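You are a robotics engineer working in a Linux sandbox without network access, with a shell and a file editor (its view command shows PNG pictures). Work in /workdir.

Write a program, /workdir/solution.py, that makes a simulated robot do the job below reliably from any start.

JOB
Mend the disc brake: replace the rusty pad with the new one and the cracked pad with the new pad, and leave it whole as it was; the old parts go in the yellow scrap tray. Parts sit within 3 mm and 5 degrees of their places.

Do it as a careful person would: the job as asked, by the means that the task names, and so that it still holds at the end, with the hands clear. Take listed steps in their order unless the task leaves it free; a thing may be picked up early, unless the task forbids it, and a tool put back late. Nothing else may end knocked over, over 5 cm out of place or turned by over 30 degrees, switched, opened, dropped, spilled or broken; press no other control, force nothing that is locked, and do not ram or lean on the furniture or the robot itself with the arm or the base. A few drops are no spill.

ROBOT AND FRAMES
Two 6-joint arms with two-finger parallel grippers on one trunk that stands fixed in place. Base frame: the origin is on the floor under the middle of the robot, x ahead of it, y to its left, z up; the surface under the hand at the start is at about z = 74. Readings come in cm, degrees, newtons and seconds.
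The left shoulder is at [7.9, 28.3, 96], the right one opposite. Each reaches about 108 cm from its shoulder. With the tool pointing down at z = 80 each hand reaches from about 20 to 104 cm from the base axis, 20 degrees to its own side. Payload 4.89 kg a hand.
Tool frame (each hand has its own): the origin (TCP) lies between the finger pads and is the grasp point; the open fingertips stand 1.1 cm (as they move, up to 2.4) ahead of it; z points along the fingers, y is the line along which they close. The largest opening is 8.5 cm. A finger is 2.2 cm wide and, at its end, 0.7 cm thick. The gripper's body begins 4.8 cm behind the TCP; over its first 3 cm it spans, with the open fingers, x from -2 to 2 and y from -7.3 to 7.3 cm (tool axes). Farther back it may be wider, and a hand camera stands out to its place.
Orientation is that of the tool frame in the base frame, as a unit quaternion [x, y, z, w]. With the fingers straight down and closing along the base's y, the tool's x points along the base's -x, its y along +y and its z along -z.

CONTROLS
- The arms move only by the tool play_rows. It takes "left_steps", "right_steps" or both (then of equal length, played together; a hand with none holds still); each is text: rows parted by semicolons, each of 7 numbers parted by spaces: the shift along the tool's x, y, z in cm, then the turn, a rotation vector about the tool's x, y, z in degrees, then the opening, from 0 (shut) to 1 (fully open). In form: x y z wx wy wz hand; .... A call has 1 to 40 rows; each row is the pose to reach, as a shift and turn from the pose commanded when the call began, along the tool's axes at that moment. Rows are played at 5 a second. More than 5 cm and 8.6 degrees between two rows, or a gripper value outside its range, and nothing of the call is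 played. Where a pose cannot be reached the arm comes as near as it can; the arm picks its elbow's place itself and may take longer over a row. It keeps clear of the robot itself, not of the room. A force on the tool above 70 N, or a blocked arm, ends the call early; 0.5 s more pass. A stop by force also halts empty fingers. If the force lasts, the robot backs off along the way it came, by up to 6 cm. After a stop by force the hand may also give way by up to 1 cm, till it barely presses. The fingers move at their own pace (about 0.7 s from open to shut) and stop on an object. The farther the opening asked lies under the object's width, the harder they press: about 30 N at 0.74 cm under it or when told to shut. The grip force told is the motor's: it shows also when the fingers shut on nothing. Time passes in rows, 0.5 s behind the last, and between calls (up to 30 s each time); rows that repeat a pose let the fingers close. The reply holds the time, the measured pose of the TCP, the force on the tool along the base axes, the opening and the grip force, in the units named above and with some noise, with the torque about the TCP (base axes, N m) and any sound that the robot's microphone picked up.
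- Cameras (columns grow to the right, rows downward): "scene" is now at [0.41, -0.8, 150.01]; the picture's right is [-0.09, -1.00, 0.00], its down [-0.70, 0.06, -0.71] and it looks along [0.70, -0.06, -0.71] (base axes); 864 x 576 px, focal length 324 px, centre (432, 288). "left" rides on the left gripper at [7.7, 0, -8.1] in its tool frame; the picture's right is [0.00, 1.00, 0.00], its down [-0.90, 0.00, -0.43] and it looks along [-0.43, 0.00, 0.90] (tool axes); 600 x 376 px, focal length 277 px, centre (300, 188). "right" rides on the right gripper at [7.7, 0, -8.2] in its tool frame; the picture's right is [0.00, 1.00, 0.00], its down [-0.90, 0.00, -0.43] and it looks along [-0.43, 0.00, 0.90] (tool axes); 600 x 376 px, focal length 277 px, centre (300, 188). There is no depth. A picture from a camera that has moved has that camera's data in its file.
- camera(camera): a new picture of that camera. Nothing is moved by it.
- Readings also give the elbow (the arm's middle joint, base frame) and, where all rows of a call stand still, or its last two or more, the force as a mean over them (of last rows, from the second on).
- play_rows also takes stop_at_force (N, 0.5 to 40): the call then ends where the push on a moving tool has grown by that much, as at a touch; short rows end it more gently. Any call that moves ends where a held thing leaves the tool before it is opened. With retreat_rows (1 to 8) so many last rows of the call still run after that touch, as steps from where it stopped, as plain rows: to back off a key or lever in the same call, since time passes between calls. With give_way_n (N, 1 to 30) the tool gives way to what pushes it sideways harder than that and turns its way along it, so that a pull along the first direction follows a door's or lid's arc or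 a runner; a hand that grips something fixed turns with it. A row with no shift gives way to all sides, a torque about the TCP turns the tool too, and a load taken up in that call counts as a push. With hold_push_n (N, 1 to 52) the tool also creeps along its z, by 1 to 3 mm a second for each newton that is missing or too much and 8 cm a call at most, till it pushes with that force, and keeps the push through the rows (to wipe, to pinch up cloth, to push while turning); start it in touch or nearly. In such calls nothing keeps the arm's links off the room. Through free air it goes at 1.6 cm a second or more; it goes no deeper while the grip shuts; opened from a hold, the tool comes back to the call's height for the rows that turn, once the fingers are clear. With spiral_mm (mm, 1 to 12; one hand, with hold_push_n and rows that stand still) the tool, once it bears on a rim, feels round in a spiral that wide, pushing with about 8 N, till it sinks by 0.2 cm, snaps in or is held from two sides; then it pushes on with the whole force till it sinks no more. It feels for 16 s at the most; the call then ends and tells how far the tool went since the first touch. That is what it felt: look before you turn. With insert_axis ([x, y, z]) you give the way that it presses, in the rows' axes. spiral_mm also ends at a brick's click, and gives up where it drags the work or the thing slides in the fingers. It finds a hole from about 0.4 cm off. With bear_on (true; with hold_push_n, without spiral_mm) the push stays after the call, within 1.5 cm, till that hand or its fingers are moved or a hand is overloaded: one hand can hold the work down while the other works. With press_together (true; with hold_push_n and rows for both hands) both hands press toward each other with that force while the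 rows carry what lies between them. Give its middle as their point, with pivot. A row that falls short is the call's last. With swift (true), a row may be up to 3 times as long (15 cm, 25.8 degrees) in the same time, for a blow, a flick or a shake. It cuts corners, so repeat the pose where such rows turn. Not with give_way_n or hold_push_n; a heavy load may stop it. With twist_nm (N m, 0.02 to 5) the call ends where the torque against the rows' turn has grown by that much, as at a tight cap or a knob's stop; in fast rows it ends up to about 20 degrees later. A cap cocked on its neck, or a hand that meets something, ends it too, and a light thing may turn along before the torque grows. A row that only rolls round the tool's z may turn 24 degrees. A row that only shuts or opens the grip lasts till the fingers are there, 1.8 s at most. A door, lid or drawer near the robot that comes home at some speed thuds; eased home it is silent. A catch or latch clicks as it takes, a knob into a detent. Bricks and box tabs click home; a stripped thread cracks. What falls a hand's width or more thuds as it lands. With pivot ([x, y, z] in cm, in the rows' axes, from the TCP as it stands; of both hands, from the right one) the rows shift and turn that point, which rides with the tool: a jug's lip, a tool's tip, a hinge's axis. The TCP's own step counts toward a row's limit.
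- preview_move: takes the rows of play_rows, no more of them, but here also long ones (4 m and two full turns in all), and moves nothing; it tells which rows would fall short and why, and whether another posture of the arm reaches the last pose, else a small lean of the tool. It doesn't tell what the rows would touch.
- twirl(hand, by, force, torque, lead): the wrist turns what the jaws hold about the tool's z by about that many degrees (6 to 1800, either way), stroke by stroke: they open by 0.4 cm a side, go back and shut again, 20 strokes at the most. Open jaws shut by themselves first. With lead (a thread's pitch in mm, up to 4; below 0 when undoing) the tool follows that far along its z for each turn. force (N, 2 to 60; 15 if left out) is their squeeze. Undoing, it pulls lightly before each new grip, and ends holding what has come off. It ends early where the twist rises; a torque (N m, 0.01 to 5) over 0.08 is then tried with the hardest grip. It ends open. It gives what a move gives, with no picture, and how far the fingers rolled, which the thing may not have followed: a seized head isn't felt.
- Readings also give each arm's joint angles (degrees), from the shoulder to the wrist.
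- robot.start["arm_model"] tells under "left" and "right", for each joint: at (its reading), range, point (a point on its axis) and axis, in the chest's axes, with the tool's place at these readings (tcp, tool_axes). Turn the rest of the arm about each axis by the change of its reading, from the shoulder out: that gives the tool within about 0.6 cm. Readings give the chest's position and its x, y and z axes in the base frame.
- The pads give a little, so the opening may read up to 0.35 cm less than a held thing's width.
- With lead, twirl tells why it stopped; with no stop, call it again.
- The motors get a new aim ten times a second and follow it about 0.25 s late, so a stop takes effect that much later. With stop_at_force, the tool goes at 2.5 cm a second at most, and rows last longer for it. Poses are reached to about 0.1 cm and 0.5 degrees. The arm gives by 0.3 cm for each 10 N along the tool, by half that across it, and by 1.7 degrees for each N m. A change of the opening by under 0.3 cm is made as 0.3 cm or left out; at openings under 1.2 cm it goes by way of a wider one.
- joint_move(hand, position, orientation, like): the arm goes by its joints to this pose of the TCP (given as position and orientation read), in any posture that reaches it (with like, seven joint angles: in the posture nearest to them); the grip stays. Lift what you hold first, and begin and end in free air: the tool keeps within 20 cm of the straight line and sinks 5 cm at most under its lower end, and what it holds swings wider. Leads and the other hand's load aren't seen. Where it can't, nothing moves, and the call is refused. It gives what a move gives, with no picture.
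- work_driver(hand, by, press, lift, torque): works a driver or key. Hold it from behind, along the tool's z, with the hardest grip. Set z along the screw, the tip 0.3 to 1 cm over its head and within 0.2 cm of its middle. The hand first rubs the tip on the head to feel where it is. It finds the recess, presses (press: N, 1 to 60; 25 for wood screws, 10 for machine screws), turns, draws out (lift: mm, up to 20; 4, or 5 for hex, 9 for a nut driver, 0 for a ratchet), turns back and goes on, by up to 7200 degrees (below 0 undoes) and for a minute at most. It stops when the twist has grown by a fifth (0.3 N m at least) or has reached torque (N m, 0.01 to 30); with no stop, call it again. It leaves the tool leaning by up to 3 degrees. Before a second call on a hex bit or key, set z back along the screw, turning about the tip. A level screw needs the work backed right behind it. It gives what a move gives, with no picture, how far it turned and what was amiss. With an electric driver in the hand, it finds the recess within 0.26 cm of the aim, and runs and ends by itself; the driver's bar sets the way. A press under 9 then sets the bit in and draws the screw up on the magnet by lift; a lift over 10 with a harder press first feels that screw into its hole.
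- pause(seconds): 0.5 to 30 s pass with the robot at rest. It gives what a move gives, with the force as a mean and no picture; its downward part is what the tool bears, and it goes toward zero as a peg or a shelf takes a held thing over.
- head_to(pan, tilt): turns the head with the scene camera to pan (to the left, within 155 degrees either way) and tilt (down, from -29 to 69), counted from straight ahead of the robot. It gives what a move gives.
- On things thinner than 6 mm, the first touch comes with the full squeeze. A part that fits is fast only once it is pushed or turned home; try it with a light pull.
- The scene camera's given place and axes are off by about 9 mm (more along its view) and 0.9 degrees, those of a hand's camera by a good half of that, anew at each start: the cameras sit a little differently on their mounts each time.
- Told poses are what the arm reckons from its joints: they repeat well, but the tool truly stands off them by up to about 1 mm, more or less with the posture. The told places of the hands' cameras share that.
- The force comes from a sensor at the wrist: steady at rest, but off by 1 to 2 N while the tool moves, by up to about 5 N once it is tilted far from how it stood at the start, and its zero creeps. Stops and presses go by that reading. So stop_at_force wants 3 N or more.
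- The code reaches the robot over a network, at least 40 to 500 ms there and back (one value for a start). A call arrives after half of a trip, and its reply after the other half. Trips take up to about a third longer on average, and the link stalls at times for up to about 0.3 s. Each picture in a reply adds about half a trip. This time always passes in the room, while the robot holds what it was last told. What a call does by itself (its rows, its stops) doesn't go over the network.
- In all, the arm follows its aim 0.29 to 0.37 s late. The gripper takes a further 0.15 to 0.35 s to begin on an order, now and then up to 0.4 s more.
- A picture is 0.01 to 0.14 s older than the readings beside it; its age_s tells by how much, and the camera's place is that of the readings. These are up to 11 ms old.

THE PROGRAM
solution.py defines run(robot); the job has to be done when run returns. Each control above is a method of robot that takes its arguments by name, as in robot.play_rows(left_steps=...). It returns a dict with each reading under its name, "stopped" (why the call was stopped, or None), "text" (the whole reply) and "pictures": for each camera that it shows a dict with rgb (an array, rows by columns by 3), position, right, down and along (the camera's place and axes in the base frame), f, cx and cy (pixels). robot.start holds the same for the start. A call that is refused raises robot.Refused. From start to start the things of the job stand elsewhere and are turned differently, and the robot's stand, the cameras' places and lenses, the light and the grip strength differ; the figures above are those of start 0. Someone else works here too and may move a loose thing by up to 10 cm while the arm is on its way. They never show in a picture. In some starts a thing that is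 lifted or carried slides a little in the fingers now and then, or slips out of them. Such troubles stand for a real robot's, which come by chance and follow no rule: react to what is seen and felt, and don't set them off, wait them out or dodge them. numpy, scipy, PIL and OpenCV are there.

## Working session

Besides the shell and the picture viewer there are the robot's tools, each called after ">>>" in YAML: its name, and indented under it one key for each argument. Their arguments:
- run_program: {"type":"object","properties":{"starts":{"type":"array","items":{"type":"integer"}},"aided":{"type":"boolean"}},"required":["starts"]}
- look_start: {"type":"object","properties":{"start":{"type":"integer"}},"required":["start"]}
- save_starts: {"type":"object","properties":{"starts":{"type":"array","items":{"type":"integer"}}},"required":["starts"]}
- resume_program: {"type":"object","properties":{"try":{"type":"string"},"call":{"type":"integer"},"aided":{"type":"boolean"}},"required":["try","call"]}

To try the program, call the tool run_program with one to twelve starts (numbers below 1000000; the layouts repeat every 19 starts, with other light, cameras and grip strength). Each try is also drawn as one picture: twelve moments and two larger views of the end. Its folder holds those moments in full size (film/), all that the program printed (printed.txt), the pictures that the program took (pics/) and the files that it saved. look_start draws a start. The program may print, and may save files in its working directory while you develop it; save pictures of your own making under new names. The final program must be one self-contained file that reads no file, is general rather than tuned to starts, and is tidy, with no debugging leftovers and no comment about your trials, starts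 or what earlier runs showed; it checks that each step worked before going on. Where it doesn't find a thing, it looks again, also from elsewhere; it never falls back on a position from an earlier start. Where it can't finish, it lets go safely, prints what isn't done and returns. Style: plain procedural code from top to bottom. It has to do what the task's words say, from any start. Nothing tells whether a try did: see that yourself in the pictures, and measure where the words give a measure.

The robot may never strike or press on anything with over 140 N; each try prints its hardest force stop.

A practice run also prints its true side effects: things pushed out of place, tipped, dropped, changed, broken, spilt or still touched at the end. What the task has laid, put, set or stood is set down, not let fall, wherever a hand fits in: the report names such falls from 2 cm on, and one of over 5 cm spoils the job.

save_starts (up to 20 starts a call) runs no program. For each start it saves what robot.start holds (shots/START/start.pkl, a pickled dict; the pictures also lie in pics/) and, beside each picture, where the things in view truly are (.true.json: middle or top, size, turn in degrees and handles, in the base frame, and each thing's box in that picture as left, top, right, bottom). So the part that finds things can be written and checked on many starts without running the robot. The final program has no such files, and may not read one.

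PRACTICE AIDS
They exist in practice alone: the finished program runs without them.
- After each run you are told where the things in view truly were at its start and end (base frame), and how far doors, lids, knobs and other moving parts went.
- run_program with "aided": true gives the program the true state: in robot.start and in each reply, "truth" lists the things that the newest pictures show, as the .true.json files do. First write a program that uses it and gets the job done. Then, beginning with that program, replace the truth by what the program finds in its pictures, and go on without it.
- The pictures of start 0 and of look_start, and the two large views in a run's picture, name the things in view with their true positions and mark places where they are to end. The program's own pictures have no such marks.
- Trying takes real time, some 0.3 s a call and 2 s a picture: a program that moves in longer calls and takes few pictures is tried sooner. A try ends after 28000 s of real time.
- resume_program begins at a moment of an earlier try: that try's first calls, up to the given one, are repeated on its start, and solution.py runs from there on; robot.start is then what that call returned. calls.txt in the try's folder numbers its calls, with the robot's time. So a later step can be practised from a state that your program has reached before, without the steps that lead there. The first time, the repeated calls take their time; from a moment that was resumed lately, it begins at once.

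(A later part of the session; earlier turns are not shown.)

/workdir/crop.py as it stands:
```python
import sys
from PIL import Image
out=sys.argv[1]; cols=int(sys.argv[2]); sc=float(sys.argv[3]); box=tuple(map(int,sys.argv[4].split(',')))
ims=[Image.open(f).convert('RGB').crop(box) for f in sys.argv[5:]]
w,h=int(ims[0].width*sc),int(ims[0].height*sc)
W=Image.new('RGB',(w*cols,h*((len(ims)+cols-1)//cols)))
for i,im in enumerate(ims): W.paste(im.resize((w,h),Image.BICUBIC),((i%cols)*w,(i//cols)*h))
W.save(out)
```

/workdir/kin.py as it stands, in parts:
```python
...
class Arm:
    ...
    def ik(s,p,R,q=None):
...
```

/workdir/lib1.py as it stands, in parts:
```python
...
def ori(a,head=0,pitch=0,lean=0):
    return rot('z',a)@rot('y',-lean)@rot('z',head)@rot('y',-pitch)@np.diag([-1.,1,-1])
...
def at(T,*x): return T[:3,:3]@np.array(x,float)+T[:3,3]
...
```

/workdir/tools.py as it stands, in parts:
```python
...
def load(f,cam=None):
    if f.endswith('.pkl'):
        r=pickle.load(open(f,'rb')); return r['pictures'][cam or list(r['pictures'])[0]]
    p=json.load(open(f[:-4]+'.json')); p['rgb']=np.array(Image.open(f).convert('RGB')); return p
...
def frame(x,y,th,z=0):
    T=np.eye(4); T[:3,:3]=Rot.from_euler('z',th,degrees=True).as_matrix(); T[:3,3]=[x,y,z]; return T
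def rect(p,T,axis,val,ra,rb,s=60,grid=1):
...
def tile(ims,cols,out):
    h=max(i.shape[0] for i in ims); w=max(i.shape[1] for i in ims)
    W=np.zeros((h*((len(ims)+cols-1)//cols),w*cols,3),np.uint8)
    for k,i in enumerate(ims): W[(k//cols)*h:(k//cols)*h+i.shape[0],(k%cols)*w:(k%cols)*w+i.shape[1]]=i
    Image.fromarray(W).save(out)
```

View /workdir/v/a.png

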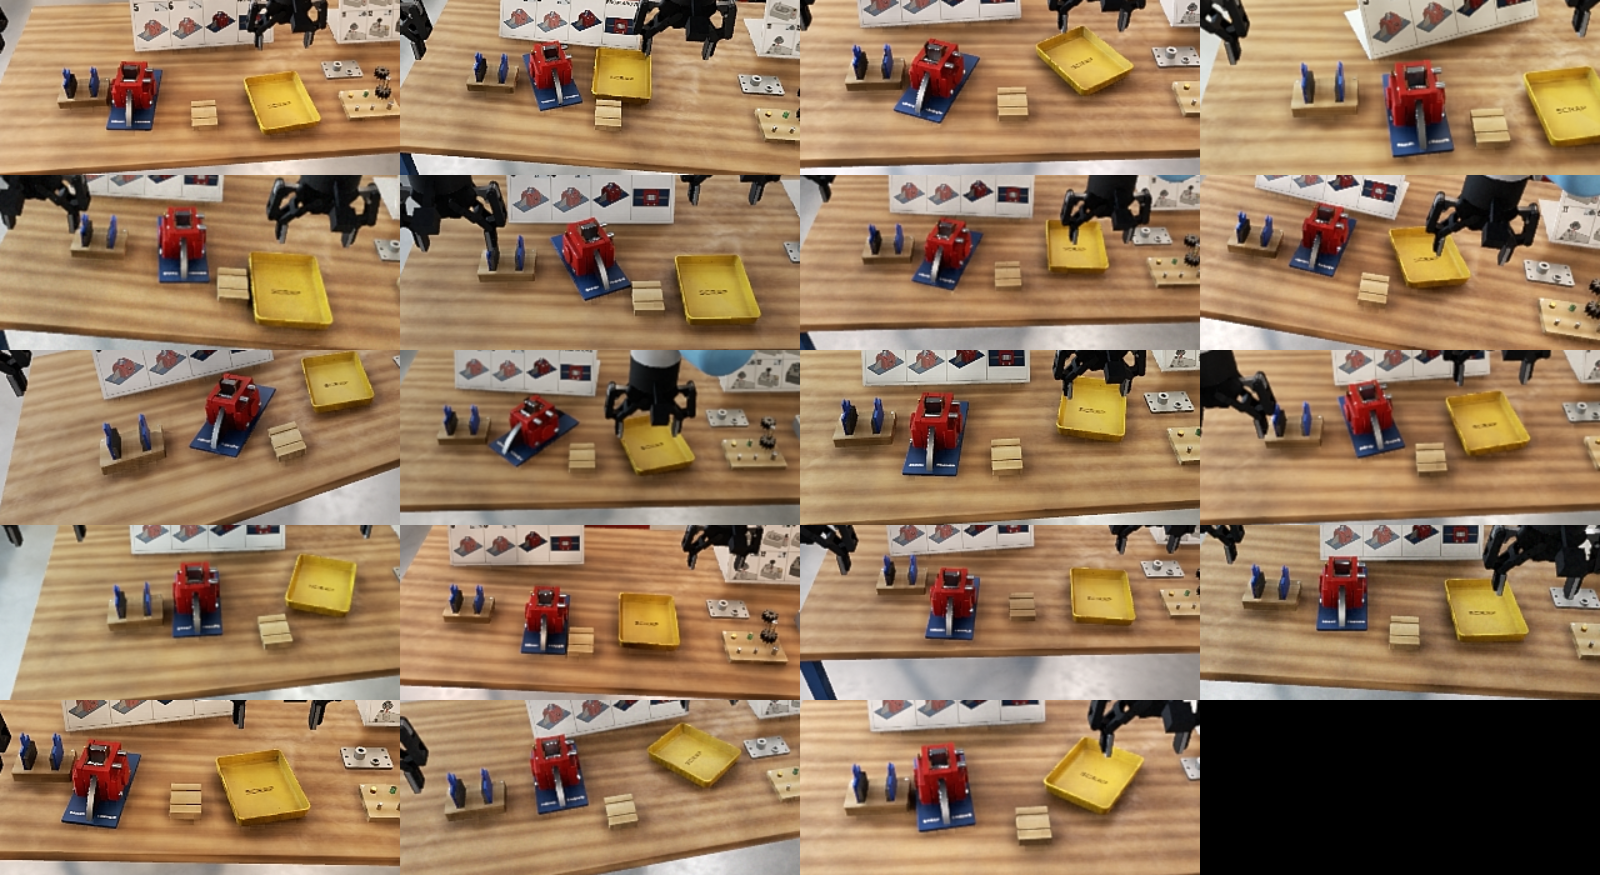

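```bash
cd /workdir && cat > lay.py <<'EOF'
from tools import *
import glob
def layout(s):
    t=[]
    for f in glob.glob('shots/%d/pics/*.true.json'%s):
        x=json.load(open(f)); t+=x.get('things',x) if isinstance(x,dict) else x
    st=pickle.load(open('shots/%d/start.pkl'%s,'rb'))
    g=lambda n:list({tuple(x.get('centre',x.get('top'))[:2]):x for x in t if x['name']==n}.values())
    rk=np.mean([x['centre'] for x in g('new pad')],0)
    c=g('red brake caliper')[0]; a=(g('pad spring')[0]['yaw']+90)
    tr=g('yellow scrap tray'); tr=(*tr[0].get('centre',tr[0].get('top'))[:2],tr[0]['yaw']+90) if tr else None
    return dict(cal=(*c['centre'][:2],a),rack=tuple(rk[:2].round(1).tolist()),tray=tr,leaf=[(*x['centre'][:2],x['yaw'],x['size']) for x in g('brake leaflet')],foot=c['foot_top_z'],start=st)
if __name__=='__main__':
    ims=[]
    for s in range(19):
        L=layout(s); st=L.pop('start'); print(s,L,st['chest position'])
        rk=L['rack']
        ims.append(rect(st['pictures']['scene'],frame(rk[0]-10.5,rk[1]-31,-90),2,76,(-14,14),(-12,12),10,100))
    tile(ims,5,'v/a.png')
EOF
python lay.py
```

```text
0 {'cal': (79.2, 14.1, -6.0), 'rack': (81.5, 27.5), 'tray': (73.6, -23.2, 7.0), 'leaf': [], 'foot': [74.0, 83.3]} [0.01, -0.01, 96.0]
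1 {'cal': (83.8, 12.2, 21.0), 'rack': (81.5, 27.5), 'tray': (85.4, -6.9, -2.0), 'leaf': [], 'foot': [74.0, 83.3]} [-0.0, -0.02, 96.0]
2 {'cal': (83.8, 13.0, -21.0), 'rack': (86.5, 27.5), 'tray': (89.5, -20.6, 31.0), 'leaf': [], 'foot': [74.0, 83.3]} [-0.0, -0.01, 95.99]
3 {'cal': (77.1, -4.9, 4.0), 'rack': (81.5, 12.5), 'tray': (75.4, -35.5, 6.0), 'leaf': [], 'foot': [74.0, 83.3]} [-0.01, -0.0, 95.99]
4 {'cal': (82.6, 3.1, 6.0), 'rack': (81.5, 22.5), 'tray': (70.6, -19.9, 0.0), 'leaf': [], 'foot': [74.0, 83.3]} [-0.02, 0.0, 96.01]
5 {'cal': (83.4, -0.9, 22.0), 'rack': (81.5, 17.5), 'tray': (73.0, -28.1, 1.0), 'leaf': [], 'foot': [74.0, 83.3]} [-0.01, 0.0, 96.01]
6 {'cal': (84.4, 11.5, -19.0), 'rack': (86.5, 27.5), 'tray': (86.2, -21.8, -4.0), 'leaf': [], 'foot': [74.0, 83.3]} [0.0, 0.02, 96.0]
7 {'cal': (85.5, 15.6, -7.0), 'rack': (81.5, 32.5), 'tray': (84.6, -10.0, 19.0), 'leaf': [], 'foot': [74.0, 83.3]} [-0.01, 0.01, 95.99]
8 {'cal': (83.5, -9.6, -37.0), 'rack': (81.5, 12.5), 'tray': (85.2, -35.4, -9.0), 'leaf': [], 'foot': [74.0, 83.3]} [0.02, -0.01, 95.98]
9 {'cal': (85.7, 13.9, -43.0), 'rack': (86.5, 32.5), 'tray': (80.3, -16.5, 14.0), 'leaf': [], 'foot': [74.0, 83.3]} [0.01, -0.01, 96.01]
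10 {'cal': (78.7, 11.4, -6.0), 'rack': (81.5, 27.5), 'tray': (84.2, -24.4, -15.0), 'leaf': [], 'foot': [74.0, 83.3]} [-0.01, -0.0, 96.0]
11 {'cal': (85.0, 5.3, 15.0), 'rack': (81.5, 22.5), 'tray': (82.2, -22.4, 10.0), 'leaf': [], 'foot': [74.0, 83.3]} [0.0, -0.02, 96.0]
12 {'cal': (83.6, -1.9, -4.0), 'rack': (81.5, 12.5), 'tray': (84.4, -32.9, -24.0), 'leaf': [], 'foot': [74.0, 83.3]} [0.03, -0.0, 96.0]
13 {'cal': (78.2, 10.9, 0.0), 'rack': (81.5, 32.5), 'tray': (79.0, -15.7, -2.0), 'leaf': [], 'foot': [74.0, 83.3]} [0.0, -0.0, 96.0]
14 {'cal': (82.3, 8.4, -4.0), 'rack': (91.5, 22.5), 'tray': (84.1, -28.7, -6.0), 'leaf': [], 'foot': [74.0, 83.3]} [0.01, 0.0, 95.99]
15 {'cal': (87.5, 10.9, 4.0), 'rack': (86.5, 27.5), 'tray': (84.2, -21.2, 6.0), 'leaf': [], 'foot': [74.0, 83.3]} [-0.0, 0.01, 96.0]
16 {'cal': (80.6, 19.0, -8.0), 'rack': (86.5, 32.5), 'tray': (80.0, -13.8, 13.0), 'leaf': [], 'foot': [74.0, 83.3]} [0.01, 0.0, 96.0]
17 {'cal': (86.2, 4.3, 2.0), 'rack': (81.5, 22.5), 'tray': (85.9, -29.1, 39.0), 'leaf': [], 'foot': [74.0, 83.3]} [-0.01, 0.01, 96.0]
18 {'cal': (83.2, 9.5, 6.0), 'rack': (81.5, 22.5), 'tray': (84.5, -22.9, -37.0), 'leaf': [], 'foot': [74.0, 83.3]} [0.01, 0.0, 95.99]
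```

View /workdir/v/a.png

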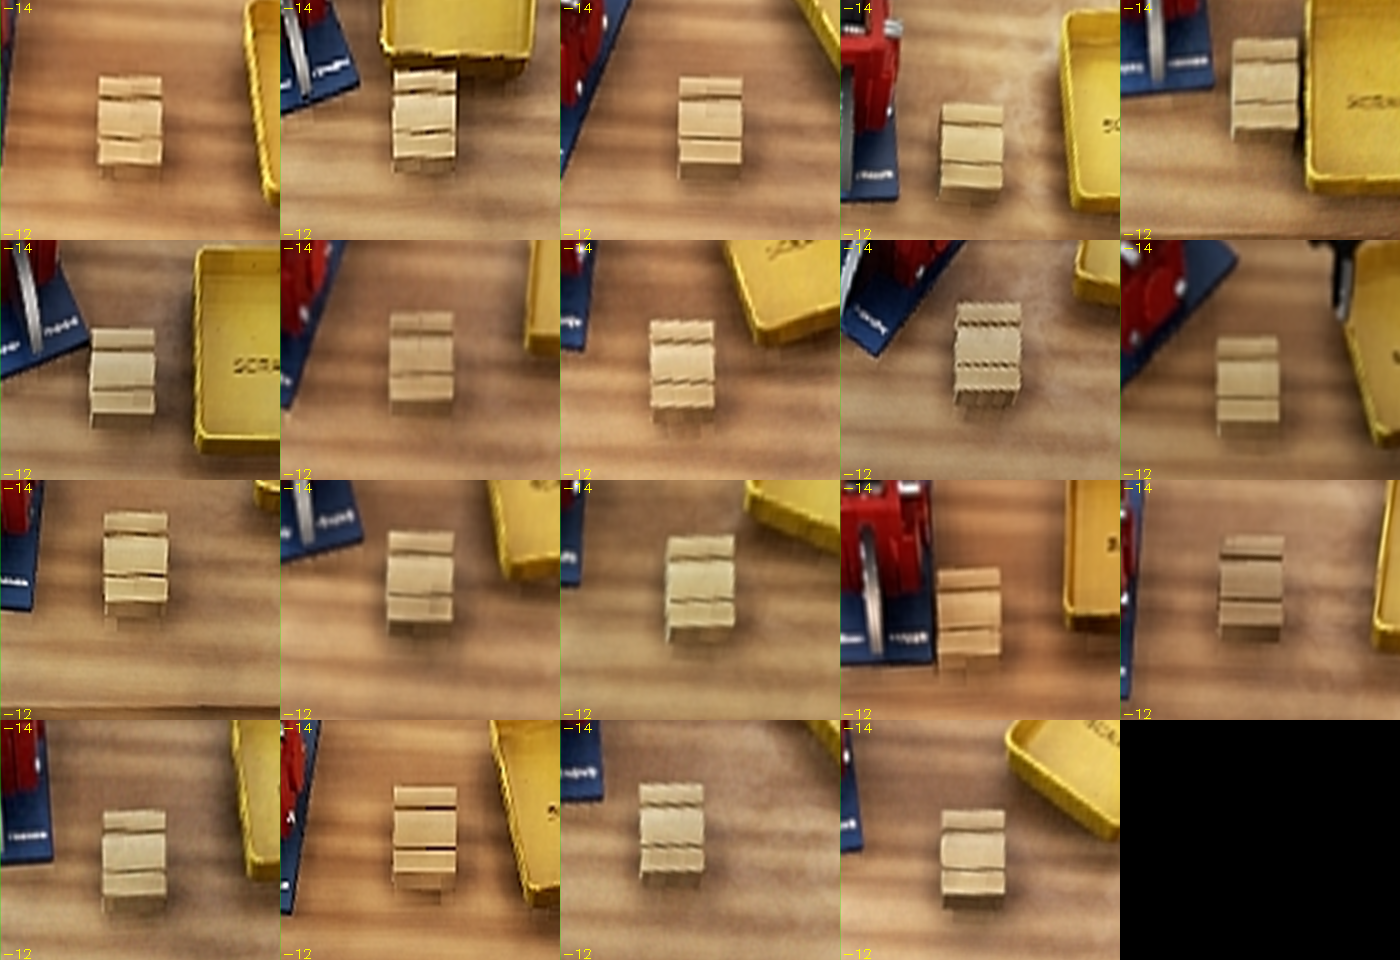

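```bash
cd /workdir && cat > reach2.py <<'EOF'
from lay import *
from kin import Arm
from lib1 import ori,rot,at
def chain(A,poses):
    q=A.at.copy(); p0,R0=A.p0,A.R0; m=999; w=999; Q=[]
    for p,R in poses:
        rv=Rot.from_matrix(R@R0.T).as_rotvec(); n=int(max(1,np.degrees(np.linalg.norm(rv))/40))+1
        for i in range(1,n+1):
            q=A.ik(p0+(p-p0)*i/n,Rot.from_rotvec(rv*i/n).as_matrix()@R0,q)
            if q is None: return '--'
        p0,R0=p,R; m=min(m,abs(q[2])); w=min(w,abs(np.sin(np.radians(q[4]))))
    return '%d'%m+('!' if w<.3 else '')
if __name__=='__main__':
  for s in range(19):
    L=layout(s); A=Arm(L['start'],'left'); x,y,a=L['cal']; T=frame(x,y,a)
    if s==0: print(A.rng.T,A.at)
    home=(np.array([65,20,100.]),ori(0,-90))
    o=[]
    for pitch in (0,15,25,35):
        R=ori(a,-90,pitch); o.append(chain(A,[home,(at(T,0,-1.8,96.5),R),(at(T,0,-1.8,86),R)]))
    r=[]
    for pitch in (0,15,25,35):
        R=ori(0,-90,pitch); r.append(chain(A,[home,(np.r_[L['rack'][0],L['rack'][1]-3,96.5],R)]))
    t=[]
    for d in (0,90,180,270):
        Y=frame(L['tray'][0],L['tray'][1],L['tray'][2]+d,74.4)
        # top of pad falls toward +x of Y; camera on the -x side
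        hd=(L['tray'][2]+d+180)%360-180
        if hd>90: hd-=360
        way=[home,(np.array([70,0,100.]),ori(0,-90+(hd+90)/2))]
        t.append((d,chain(A,way+[(at(Y,0,0,16),ori(hd,0,-10)),(at(Y,3,0,5),ori(hd,0,-50))]),chain(A,way+[(at(Y,0,0,16),ori(hd,0,-35)),(at(Y,3,0,5),ori(hd,0,-50))])))
    print(s,'cal',o,'rack',r,'tray',t)
EOF
python reach2.py
```

```text
[[-170.  -95.    2.  -66. -170. -175.]
 [ 170.  112.  164.  273.  170.  175.]] [-7.77  4.04 95.18 99.16 89.99 -7.77]
0 cal ['56', '61', '64', '66'] rack ['60', '63', '65', '67'] tray [(0, '--', '--'), (90, '--', '--'), (180, '--', '41'), (270, '--', '--')]
1 cal ['36', '53', '62', '69'] rack ['59', '63', '65', '67'] tray [(0, '--', '--'), (90, '--', '37'), (180, '19', '55'), (270, '--', '--')]
2 cal ['42', '42', '41', '40'] rack ['45', '49', '52', '54'] tray [(0, '--', '--'), (90, '--', '--'), (180, '--', '--'), (270, '--', '--')]
3 cal ['28', '46', '55', '62'] rack ['45', '54', '59', '63'] tray [(0, '--', '--'), (90, '--', '--'), (180, '--', '--'), (270, '--', '--')]
4 cal ['24', '42', '51', '57'] rack ['56', '61', '64', '67'] tray [(0, '--', '--'), (90, '36', '58'), (180, '37', '58'), (270, '--', '--')]
5 cal ['--', '37', '49', '59'] rack ['51', '58', '62', '65'] tray [(0, '--', '--'), (90, '--', '--'), (180, '--', '30'), (270, '--', '--')]
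6 cal ['38', '39', '39', '39'] rack ['45', '49', '52', '54'] tray [(0, '--', '--'), (90, '--', '--'), (180, '--', '--'), (270, '--', '--')]
7 cal ['38', '43', '46', '49'] rack ['62', '64', '66', '67'] tray [(0, '--', '--'), (90, '--', '--'), (180, '--', '39'), (270, '--', '--')]
8 cal ['--', '--', '--', '--'] rack ['45', '54', '59', '63'] tray [(0, '--', '--'), (90, '--', '--'), (180, '--', '--'), (270, '--', '--')]
9 cal ['39', '26', '7', '--'] rack ['48', '51', '52', '54'] tray [(0, '--', '--'), (90, '--', '--'), (180, '--', '38'), (270, '--', '--')]
10 cal ['54', '60', '63', '66'] rack ['59', '63', '65', '67'] tray [(0, '--', '--'), (90, '--', '--'), (180, '--', '10'), (270, '--', '--')]
11 cal ['14', '40', '50', '58'] rack ['56', '61', '64', '67'] tray [(0, '--', '--'), (90, '--', '--'), (180, '--', '--'), (270, '--', '--')]
12 cal ['--', '25', '35', '42'] rack ['45', '54', '59', '63'] tray [(0, '--', '--'), (90, '--', '--'), (180, '--', '--'), (270, '--', '--')]
13 cal ['54', '62', '67', '71'] rack ['62', '64', '66', '67'] tray [(0, '--', '--'), (90, '7', '44'), (180, '19', '52'), (270, '--', '--')]
14 cal ['39', '47', '52', '56'] rack ['12', '25', '31', '36'] tray [(0, '--', '--'), (90, '--', '--'), (180, '--', '--'), (270, '--', '--')]
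15 cal ['16', '34', '42', '48'] rack ['45', '49', '52', '54'] tray [(0, '--', '--'), (90, '--', '--'), (180, '--', '--'), (270, '--', '--')]
16 cal ['57', '60', '62', '63'] rack ['48', '51', '52', '54'] tray [(0, '--', '--'), (90, '--', '--'), (180, '16', '46'), (270, '--', '--')]
17 cal ['--', '28', '38', '45'] rack ['56', '61', '64', '67'] tray [(0, '--', '--'), (90, '--', '--'), (180, '--', '--'), (270, '--', '--')]
18 cal ['36', '49', '55', '61'] rack ['56', '61', '64', '67'] tray [(0, '--', '--'), (90, '--', '--'), (180, '--', '--'), (270, '--', '--')]
```

```bash
cd /workdir
cd runs; python ../crop.py ../v/a.png 4 1.3 150,30,450,320 009_start2/L0.png 009_start2/L1.png 009_start2/L2.png 009_start2/L3.png 009_start8/L1.png 009_start8/R1.png 009_start8/R2.png 009_start8/R3.png 009_start15/L1.png 009_start15/R1.png 009_start15/R2.png 009_start15/R4.png
```

```text
(no output)
```

View /workdir/v/a.png

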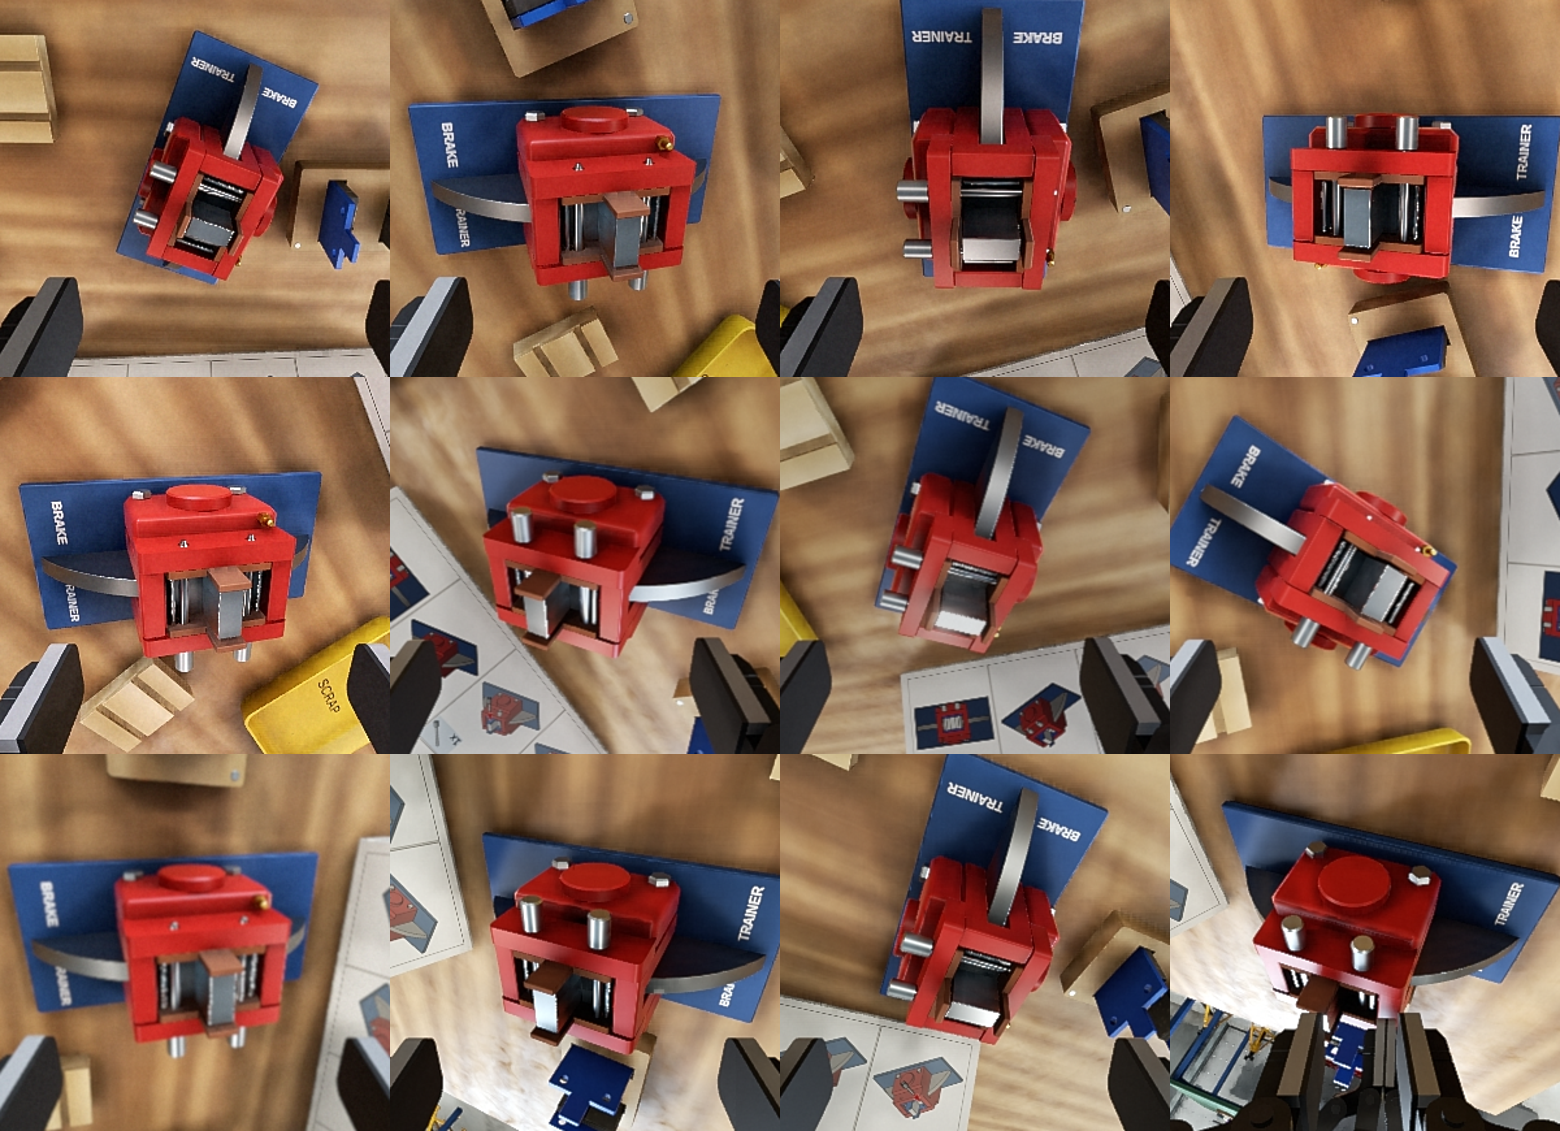

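```bash
mkdir -p /workdir/src && cd /workdir && cat > src/a_geo.py <<'EOF'
"""Replace both pads of the disc brake and put the old ones in the scrap tray.

Lengths are in cm, angles in degrees, forces in N. A place is a 4x4 matrix in
the base frame. The caliper's own axes are u (along the disc), v (along the
pins, away from their heads) and z (up from the table).
"""
import itertools

import cv2
import numpy as np
from scipy.optimize import least_squares
from scipy.spatial.transform import Rotation

TABLE = 74.0
HANDS = ("left", "right")
UP = np.array([0.0, 0.0, 1.0])


class Trouble(Exception):
    """A step could not be done."""


# ---------------------------------------------------------------- geometry

def shift(x=0.0, y=0.0, z=0.0):
    place = np.eye(4)
    place[:3, 3] = x, y, z
    return place


def turn(axis, degrees):
    place = np.eye(4)
    place[:3, :3] = Rotation.from_euler(axis, degrees, degrees=True).as_matrix()
    return place


def on_table(x, y, yaw):
    return shift(x, y, TABLE) @ turn("z", yaw)


def flat(place):
    """The x, y and yaw of a place."""
    return np.array([*place[:2, 3], np.degrees(np.arctan2(place[1, 0], place[0, 0]))])


def apply(place, points):
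    return np.asarray(points, float) @ place[:3, :3].T + place[:3, 3]


def inverse(place):
    return np.linalg.inv(place)


def unit(vectors):
    return vectors / np.linalg.norm(vectors, axis=-1, keepdims=True)


def wrap(degrees):
    return (degrees + 180) % 360 - 180


def rotation_vector(matrix):
    return Rotation.from_matrix(matrix[:3, :3]).as_rotvec(degrees=True)


def pointing(heading, pitch=0.0, lean=0.0):
    """Fingers down; tipped toward the heading by pitch, then toward x by lean."""
    return turn("y", -lean) @ turn("z", heading) @ turn("y", 180 - pitch)


EOF
cat > src/b_models.py <<'EOF'
# ---------------------------------------------------------------- the things

def box(x, y, z, colour=None):
    """A box by its spans; a single number is a half width. Without colour it only hides."""
    spans = np.array([(-s, s) if np.isscalar(s) else sorted(s) for s in (x, y, z)], float)
    return spans[:, 0], spans[:, 1], colour


CALIPER = [
    box(11.2, 5.6, (0, 0.8), "blue"),
    *[box(4.5, (s * 2.12, s * 3.3), (7.0, 9.3), "red") for s in (-1, 1)],
    *[box((s * 3.2, s * 4.5), 2.12, (7.0, 9.3), "red") for s in (-1, 1)],
    *[box(4.4, (s * 2.2, s * 4.6), (0.8, 7.0)) for s in (-1, 1)],
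    *[box((s * 3.3, s * 4.4), 2.2, (0.8, 7.0)) for s in (-1, 1)],
    *[box(1.8, (s * 4.6, s * 5.6), (2.3, 6.0)) for s in (-1, 1)],
    *[box((s * 1.4, s * 2.6), (-5.15, -3.3), (7.8, 9.0)) for s in (-1, 1)],
    box(10.0, 0.6, (0.8, 3.0)), box(8.3, 0.6, (3.0, 5.2)), box(6.3, 0.6, (5.2, 6.8)),
    box(0.9, 2.1, (9.3, 11.5)),
]
PAD = [
    box(3.1, 0.25, (0, 6.5), "blue"), box(0.9, 0.25, (6.5, 8.7), "blue"),
    box(2.9, (-1.15, -0.25), (0.2, 4.9), "dark"),
]
RACK = [box(4.5, 6.0, (0, 2.0))] + [
    box((lo[0], hi[0]), (s * (lo[1] + 3.35), s * (hi[1] + 3.35)), (lo[2] + 0.6, hi[2] + 0.6), colour)
    for s in (-1, 1) for lo, hi, colour in PAD
]
BLOCK = [box(x, 3.1, (0, 2.0), "wood") for x in ((-4.2, -2.33), (-1.67, 1.67), (2.33, 4.2))]
TRAY = [box(9.5, 7.5, (2.7, 3.0), "yellow"), box(8.8, 6.8, (0, 2.7), "yellow")]


EOF
cat > src/c_see.py <<'EOF'
# ---------------------------------------------------------------- seeing

def make_view(name, picture, opening):
    """A picture with its camera's told place and one map for each colour."""
    rgb = cv2.GaussianBlur(picture["rgb"].astype(np.float32), (0, 0), 0.6)
    r, g, b = np.moveaxis(rgb + 8, 2, 0)
    ramp = lambda value, low, high: np.clip((value - low) / (high - low), 0, 1)
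    maps = {
        "red": ramp(1 - np.maximum(g, b) / r, 0.35, 0.65),
        "blue": ramp((b - r) / (b + r), 0.0, 0.25),
        "yellow": ramp(1 - b / np.minimum(r, g), 0.45, 0.65) * ramp(g / r, 0.55, 0.68),
        "dark": ramp(np.maximum(r, b), 150, 80),
        "wood": np.log(r + g + b),
    }
    left, _, right = np.linalg.svd(np.array([picture[k] for k in ("right", "down", "along")]).T)
    told = shift(*picture["position"])
    told[:3, :3] = left @ right
    rows, columns = np.indices(r.shape)
    clear = np.ones(r.shape, np.float32)
    if name in HANDS:
        clear[(rows > 212 + 2 * opening) & (abs(columns - picture["cx"]) > 12 * opening - 22)] = 0
    return {"name": name, "rgb": rgb, "maps": maps, "clear": clear, "told": told,
            "f": picture["f"], "centre": np.array([picture["cx"], picture["cy"]])}


def camera_place(view, mount=None):
    """Where the camera really is: the told place, corrected by the error of its mount."""
    mount = state["mount"][view["name"]] if mount is None else mount
    error = shift(*mount[:3])
    error[:3, :3] = Rotation.from_rotvec(mount[3:], degrees=True).as_matrix()
    return view["told"] @ error


def project(view, points, mount=None):
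    local = apply(inverse(camera_place(view, mount)), points)
    return view["centre"] + view["f"] * local[..., :2] / np.maximum(local[..., 2:], 0.1)


def sample(image, pixels):
    at = (pixels.reshape(-1, pixels.shape[-2], 2) - 0.5).astype(np.float32)
    return cv2.remap(image, at, None, cv2.INTER_LINEAR).reshape(pixels.shape[:-1] + image.shape[2:])


def crossings(model, eye, points):
    """For each sight line and box: where the line enters it (1 is at the point), else infinity."""
    lows, highs = (np.array([part[k] for part in model]) for k in (0, 1))
    lines = (points - eye)[:, None] + 1e-9
    a, b = (lows - eye) / lines, (highs - eye) / lines
    enter, leave = np.minimum(a, b).max(2), np.maximum(a, b).min(2)
    return np.where((enter < leave) & (leave > 0), enter, np.inf)


def outline(model, eye, spacing):
    """Points on the visible colour borders of a model, their outward directions and colours."""
    points, outward, colours = [], [], []
    for low, high, colour in model:
        ends, facing = (low, high), (eye < low, eye > high)
        for along, i, j in itertools.product(range(3), (0, 1), (0, 1)) if colour else ():
            a, b = (along + 1) % 3, (along + 2) % 3
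            count = int((high[along] - low[along]) / spacing + 0.3)
            shown = int(facing[i][a]) + int(facing[j][b])
            if count and (shown == 1 or shown == 2 and colour == "wood"):
                edge = np.empty((count, 3))
                edge[:, along] = np.linspace(low[along], high[along], count + 2)[1:-1]
                edge[:, a], edge[:, b] = ends[i][a], ends[j][b]
                side = unit(np.cross(edge - eye, np.eye(3)[along]))
                points.append(edge)
                outward.append(side * np.sign(side[0] @ (edge[0] - (low + high) / 2)))
                colours += [colour] * count
    points, outward, colours = np.vstack(points), np.vstack(outward), np.array(colours)
    own = np.array([str(part[2]) for part in model])
    inside, outside = (crossings(model, eye, points + s * outward) for s in (-0.12, 0.12))
    keep = (own[inside.argmin(1)] == colours) & (np.minimum(inside, outside).min(1) > 0.97)
    behind = own[outside.argmin(1)]
    keep &= np.isinf(outside.min(1)) | (colours == "wood") | (behind != colours) & (behind != "None")
    return points[keep], outward[keep], colours[keep]


def contrast(view, inner, outer, colours):
    """How much more of its colour each inner pixel shows than its outer partner."""
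    result = np.zeros(inner.shape[:-1], np.float32)
    for colour in set(colours):
        mine = colours == colour
        step = (sample(view["maps"][colour], inner[..., mine, :])
                - sample(view["maps"][colour], outer[..., mine, :]))
        result[..., mine] = np.tanh(abs(step) * 5) if colour == "wood" else step
    return result * sample(view["clear"], inner) * sample(view["clear"], outer)


def search(view, model, guess, reach, sweep, step):
    """The x, y and yaw within reach and sweep of the guess at which the model fits best."""
    radius = max(np.abs([part[k][:2] for part in model for k in (0, 1)]).max(), 4.0)
    best = np.array(guess, float)
    eye = camera_place(view)[:3, 3]
    pixel = np.linalg.norm(eye - [*best[:2], TABLE]) / view["f"]
    while True:
        turn_step = np.degrees(step / radius) * 1.3
        offsets = step * np.arange(-round(reach / step), round(reach / step) + 1)
        grid = np.array([(x, y, 0) for x in offsets for y in offsets])[:, None]
        found = []
        for yaw in best[2] + turn_step * np.arange(-round(sweep / turn_step), round(sweep / turn_step) + 1):
            place = on_table(*best[:2], yaw)
            points, outward, colours = outline(model, apply(inverse(place), eye), radius / 10)
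            width = max(0.8 * step, 1.2 * pixel)
            inner, outer = (project(view, apply(place, points + s * outward) + grid) for s in (-width, width))
            scores = contrast(view, inner, outer, colours).mean(1)
            found.append((scores.max(), *(best[:2] + grid[scores.argmax(), 0, :2]), yaw))
        score, *best = max(found)
        best = np.array(best)
        if step < 1.5 * pixel:
            return best, score
        reach, sweep, step = 1.3 * step, 1.3 * turn_step, step / 2.5


def borders(view, model, place, span):
    """Model points, the pixels where the picture shows their borders, and the borders' normals."""
    points, outward, colours = outline(model, apply(inverse(place), camera_place(view)[:3, 3]), 0.3)
    pixels = project(view, apply(place, points))
    normals = unit(project(view, apply(place, points + 0.05 * outward)) - pixels)
    steps = np.arange(-span - 1, span + 1.01, 0.25)
    lines = pixels + steps[:, None, None] * normals
    profile = sum(sample(view["rgb"], lines + s * normals[:, ::-1] * [1, -1]) for s in (-1.2, 0, 1.2))
    slope = np.linalg.norm(profile[8:] - profile[:-8], axis=2)
    match = contrast(view, lines[4:-4] - 2 * normals, lines[4:-4] + 2 * normals, colours)
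    peak = (slope[1:-1] >= slope[2:]) & (slope[1:-1] >= slope[:-2]) & (slope[1:-1] > 20)
    merit = peak * match[1:-1] * np.sqrt(slope[1:-1])
    i, k = merit.argmax(0) + 1, np.arange(len(points))
    before, top, after = slope[i - 1, k], slope[i, k], slope[i + 1, k]
    offset = steps[i + 4] + 0.125 * (before - after) / np.minimum(before - 2 * top + after, -1e-6)
    seen = peak[i - 1, k] & (match[i, k] > 0.25)
    return points[seen], (pixels + offset[:, None] * normals)[seen], normals[seen], sample(view["clear"], pixels[None]).sum()


def misfit(view, place, found, mount=None):
    points, pixels, normals = found[:3]
    return ((project(view, apply(place, points), mount) - pixels) * normals).sum(1)


def refine(views, model, guess):
    """The place that fits the borders best, and the share of the outline that bears it out."""
    pose = np.array(guess, float)
    for span in (3, 2, 1.5):
        found = [borders(view, model, on_table(*pose), span) for view in views]
        start = pose
        errors = lambda p: np.concatenate(
            [misfit(view, on_table(*p), f) for view, f in zip(views, found)] + [(p - start) * [1, 1, 0.1]])
        pose = least_squares(errors, pose, loss="cauchy", f_scale=span / 4).x
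    share = (abs(errors(pose)[:-3]) < 0.8).sum() / max(sum(f[3] for f in found), 30)
    return on_table(*pose), share


def calibrate(views, place):
    """Fit a hand camera's mount error and the caliper's place to several views of it."""
    name = views[0]["name"]
    places = [on_table(*search(view, CALIPER, flat(place), 2.0, 5, 0.5)[0]) for view in views]
    values = np.r_[flat(place), state["mount"][name]]
    for span in (5, 4, 2.5, 1.5, 1.5):
        found = [borders(view, CALIPER, seen_at, span) for view, seen_at in zip(views, places)]
        errors = lambda p: np.concatenate(
            [misfit(view, on_table(*p[:3]), f, p[3:]) for view, f in zip(views, found)] + [p[3:]])
        values = least_squares(errors, values, loss="cauchy", f_scale=span / 3).x
        state["mount"][name] = values[3:]
        places = [on_table(*values[:3])] * len(views)
    shares = [(abs(misfit(view, places[0], f)) < 0.8).sum() / max(f[3], 30) for view, f in zip(views, found)]
    return places[0], min(shares)


EOF
cat > dev.py <<'EOF'
import pickle, glob, time, json
from PIL import Image
from tools import tile
import lay
state={'mount':{}}
for f in ('a_geo','b_models','c_see'): exec(open('/workdir/src/%s.py'%f).read())
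np.set_printoptions(suppress=True,linewidth=200,precision=2)
def reset():
    for n in ('left','right','scene'): state['mount'][n]=np.zeros(6)
reset()
def lv(f,cam=None):
    r=pickle.load(open(f,'rb')); cam=cam or list(r['pictures'])[0]
    o=r.get('readings',r).get(cam+'_opening',8.5)
    v=make_view(cam,r['pictures'][cam],o); v['raw']=r['pictures'][cam]['rgb']; v['truth']=r.get('truth'); return v
def draw(v,model,place,s=2,span=1.5,crop=None):
    im=cv2.resize(v['raw'],None,fx=s,fy=s,interpolation=cv2.INTER_CUBIC)
    P,O,C=outline(model,apply(inverse(place),camera_place(v)[:3,3]),.3)
    pp=project(v,apply(place,P))
    for q in pp: cv2.circle(im,(int((q[0]*s-.5)*16),int((q[1]*s-.5)*16)),10,(255,0,255),-1,cv2.LINE_AA,4)
    f=borders(v,model,place,span)
    for q in f[1]: cv2.circle(im,(int((q[0]*s-.5)*16),int((q[1]*s-.5)*16)),12,(0,255,0),-1,cv2.LINE_AA,4)
    if crop:
        c=((pp.min(0)+pp.max(0))/2*s).astype(int); c=np.clip(c,crop,np.array(im.shape[1::-1])-crop); im=im[c[1]-crop:c[1]+crop,c[0]-crop:c[0]+crop]
    return im
EOF
cat > t1.py <<'EOF'
from dev import *
ims=[]
for d in sorted(glob.glob('runs/00[89]_*')):
    s=int(d.split('start')[1]); L=lay.layout(s); reset(); t=time.time()
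    v=lv(d+'/scene.pkl')
    c,sc=search(v,CALIPER,(80,0,0),36,60,1.5); t1=time.time()-t
    print(s,'scene',(c-L['cal']).round(1),'%.2f'%sc,'%.1fs'%t1)
    for names in (['L0','L1','L2','L3'],['R1','R2','R3','R4']):
        vs=[lv(d+'/%s.pkl'%n) for n in names]; t=time.time()
        c1,sc=search(vs[0],CALIPER,c,5,15,1)
        P,sh=calibrate(vs,on_table(*c1))
        print('   ',names[0],(flat(P)-L['cal']).round(2),'%.2f %.2f'%(sc,sh),state['mount'][vs[0]['name']],'%.1fs'%(time.time()-t),[(flat(refine([x],CALIPER,flat(P))[0])-flat(P)).round(2).tolist() for x in vs])
        if s==8: ims+=[draw(x,CALIPER,P,1.3,crop=200) for x in vs]
tile(ims,4,'v/a.png')
EOF
python t1.py
```

```text
1 scene [ 1.3 -0.6 -1. ] 0.52 0.3s
    L0 [ 0.15 -0.12 -0.5 ] 0.56 0.77 [ 0.47 -0.29 -0.61 -0.15  0.25  0.39] 0.4s [[-0.01, 0.02, 0.16], [0.01, -0.02, -0.08], [-0.02, 0.01, 0.05], [0.02, 0.01, -0.05]]
    R1 [-0.06 -0.09 -0.48] 0.57 0.69 [ 0.31  0.01 -0.95 -0.03 -0.6   0.19] 0.4s [[-0.02, -0.0, 0.06], [0.06, 0.01, 0.06], [-0.01, 0.02, 0.03], [0.0, -0.01, -0.12]]
11 scene [ 3.5  0.1 -0.6] 0.54 0.3s
    L0 [-0.08 -0.1   0.49] 0.52 0.75 [ 0.12 -0.04 -0.59 -0.12  0.09 -0.64] 0.4s [[-0.02, 0.02, 0.11], [-0.0, -0.0, 0.04], [0.02, -0.01, -0.09], [-0.0, -0.01, 0.03]]
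    R1 [-0.15  0.06  0.18] 0.64 0.62 [-0.18 -0.77 -0.07 -0.42 -0.9   0.37] 0.4s [[-0.01, -0.01, 0.03], [0.05, -0.06, 0.11], [-0.01, 0.02, 0.04], [-0.02, 0.01, 0.03]]
15 scene [-0.9  0.7 -0. ] 0.56 0.2s
    L0 [0.05 0.07 0.14] 0.62 0.69 [-0.19 -0.05  0.7   0.35  0.15 -0.54] 0.4s [[-0.0, -0.01, -0.17], [-0.01, -0.01, 0.07], [-0.19, -0.0, -0.07], [0.01, -0.0, 0.08]]
    R1 [-0.11 -0.01 -0.62] 0.65 0.77 [ 0.2  -0.06  0.4   0.44 -0.1   0.53] 0.4s [[-0.02, 0.0, -0.01], [0.02, -0.03, 0.04], [-0.01, 0.03, 0.02], [-0.0, -0.02, -0.09]]
16 scene [ 1.8 -0.2 -0.4] 0.55 0.3s
    L0 [-0.11  0.03  0.55] 0.70 0.62 [-0.45 -0.6   0.3  -0.32  0.21 -0.48] 0.4s [[-0.0, 0.0, -0.04], [-0.01, -0.01, 0.02], [-0.11, 0.03, 0.03], [0.01, -0.02, -0.05]]
    R1 [-0.08  0.2  -0.96] 0.54 0.74 [ 0.29  0.23 -0.22 -0.54 -0.15  1.06] 0.4s [[-0.01, -0.02, 0.1], [0.16, -0.05, -0.05], [0.0, 0.04, 0.16], [-0.02, 0.02, -0.18]]
2 scene [ 0.7 -1.   1. ] 0.60 0.3s
    L0 [-0.03 -0.18 -0.4 ] 0.58 0.57 [-0.91 -0.05  1.11 -0.48 -0.22 -0.43] 0.4s [[-0.01, 0.02, 0.03], [0.0, -0.01, -0.0], [-0.21, 0.08, -0.08], [0.01, -0.0, -0.01]]
    R1 [-0.18 -0.   -0.95] 0.56 0.74 [ 0.55  0.25 -0.87 -1.06 -0.38  0.23] 0.4s [[-0.01, 0.0, 0.06], [0.0, -0.03, -0.01], [-0.0, 0.01, -0.11], [0.0, 0.01, -0.12]]
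5 scene [-0.6  1.6  0.3] 0.62 0.3s
    L0 [0.07 0.05 0.29] 0.47 0.76 [-0.1   0.1  -1.35 -0.07  0.4   0.6 ] 0.4s [[-0.02, 0.04, 0.08], [0.0, -0.02, -0.04], [-0.03, -0.0, -0.02], [0.02, 0.01, 0.16]]
    R1 [-0.08 -0.01 -0.64] 0.59 0.69 [ 0.42 -0.53 -0.28  0.53 -0.47  0.79] 0.4s [[-0.0, -0.01, -0.0], [0.02, -0.0, -0.01], [-0.01, 0.03, 0.07], [-0.05, 0.04, 0.34]]
7 scene [0.6 2.2 1. ] 0.45 0.3s
    L0 [0.18 0.03 0.39] 0.74 0.78 [ 0.08 -0.21  0.05 -0.39 -0.06 -0.07] 0.4s [[-0.0, 0.01, -0.02], [-0.0, -0.01, 0.01], [-0.01, -0.01, -0.08], [0.01, -0.0, 0.06]]
    R1 [ 0.01  0.06 -0.12] 0.54 0.74 [ 0.21 -0.45 -1.18  0.21 -0.17  0.21] 0.4s [[-0.01, 0.0, 0.08], [0.02, -0.02, 0.05], [-0.0, 0.01, -0.01], [-0.01, 0.0, -0.08]]
8 scene [ 2.  -0.9  1.1] 0.68 0.3s
    L0 [-0.02  0.05 -0.21] 0.75 0.70 [-0.74  0.19  0.24 -0.27  0.2   0.08] 0.4s [[-0.0, 0.01, 0.01], [-0.0, -0.01, 0.06], [0.0, 0.02, 0.04], [0.02, -0.02, -0.05]]
    R1 [-0.11 -0.02 -0.87] 0.55 0.74 [ 0.62  0.27 -0.79 -0.41  0.32  1.12] 0.4s [[-0.01, 0.02, 0.09], [0.02, -0.04, -0.03], [0.01, 0.03, 0.03], [-0.0, 0.0, -0.08]]
9 scene [-1.2  1.3  1.5] 0.40 0.3s
    L0 [-0.01  0.04 -0.14] 0.45 0.73 [ 0.16  0.12 -0.91  0.14  0.08 -0.63] 0.4s [[0.01, 0.02, -0.04], [0.0, -0.01, 0.04], [-0.02, 0.02, 0.03], [0.01, -0.01, -0.09]]
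    R1 [-0.03  0.12 -1.58] 0.57 0.80 [ 0.   -0.06 -0.41  0.2  -0.5   0.74] 0.4s [[-0.02, -0.01, 0.09], [0.03, -0.03, 0.03], [0.01, 0.02, -0.01], [0.0, 0.03, -0.06]]
```

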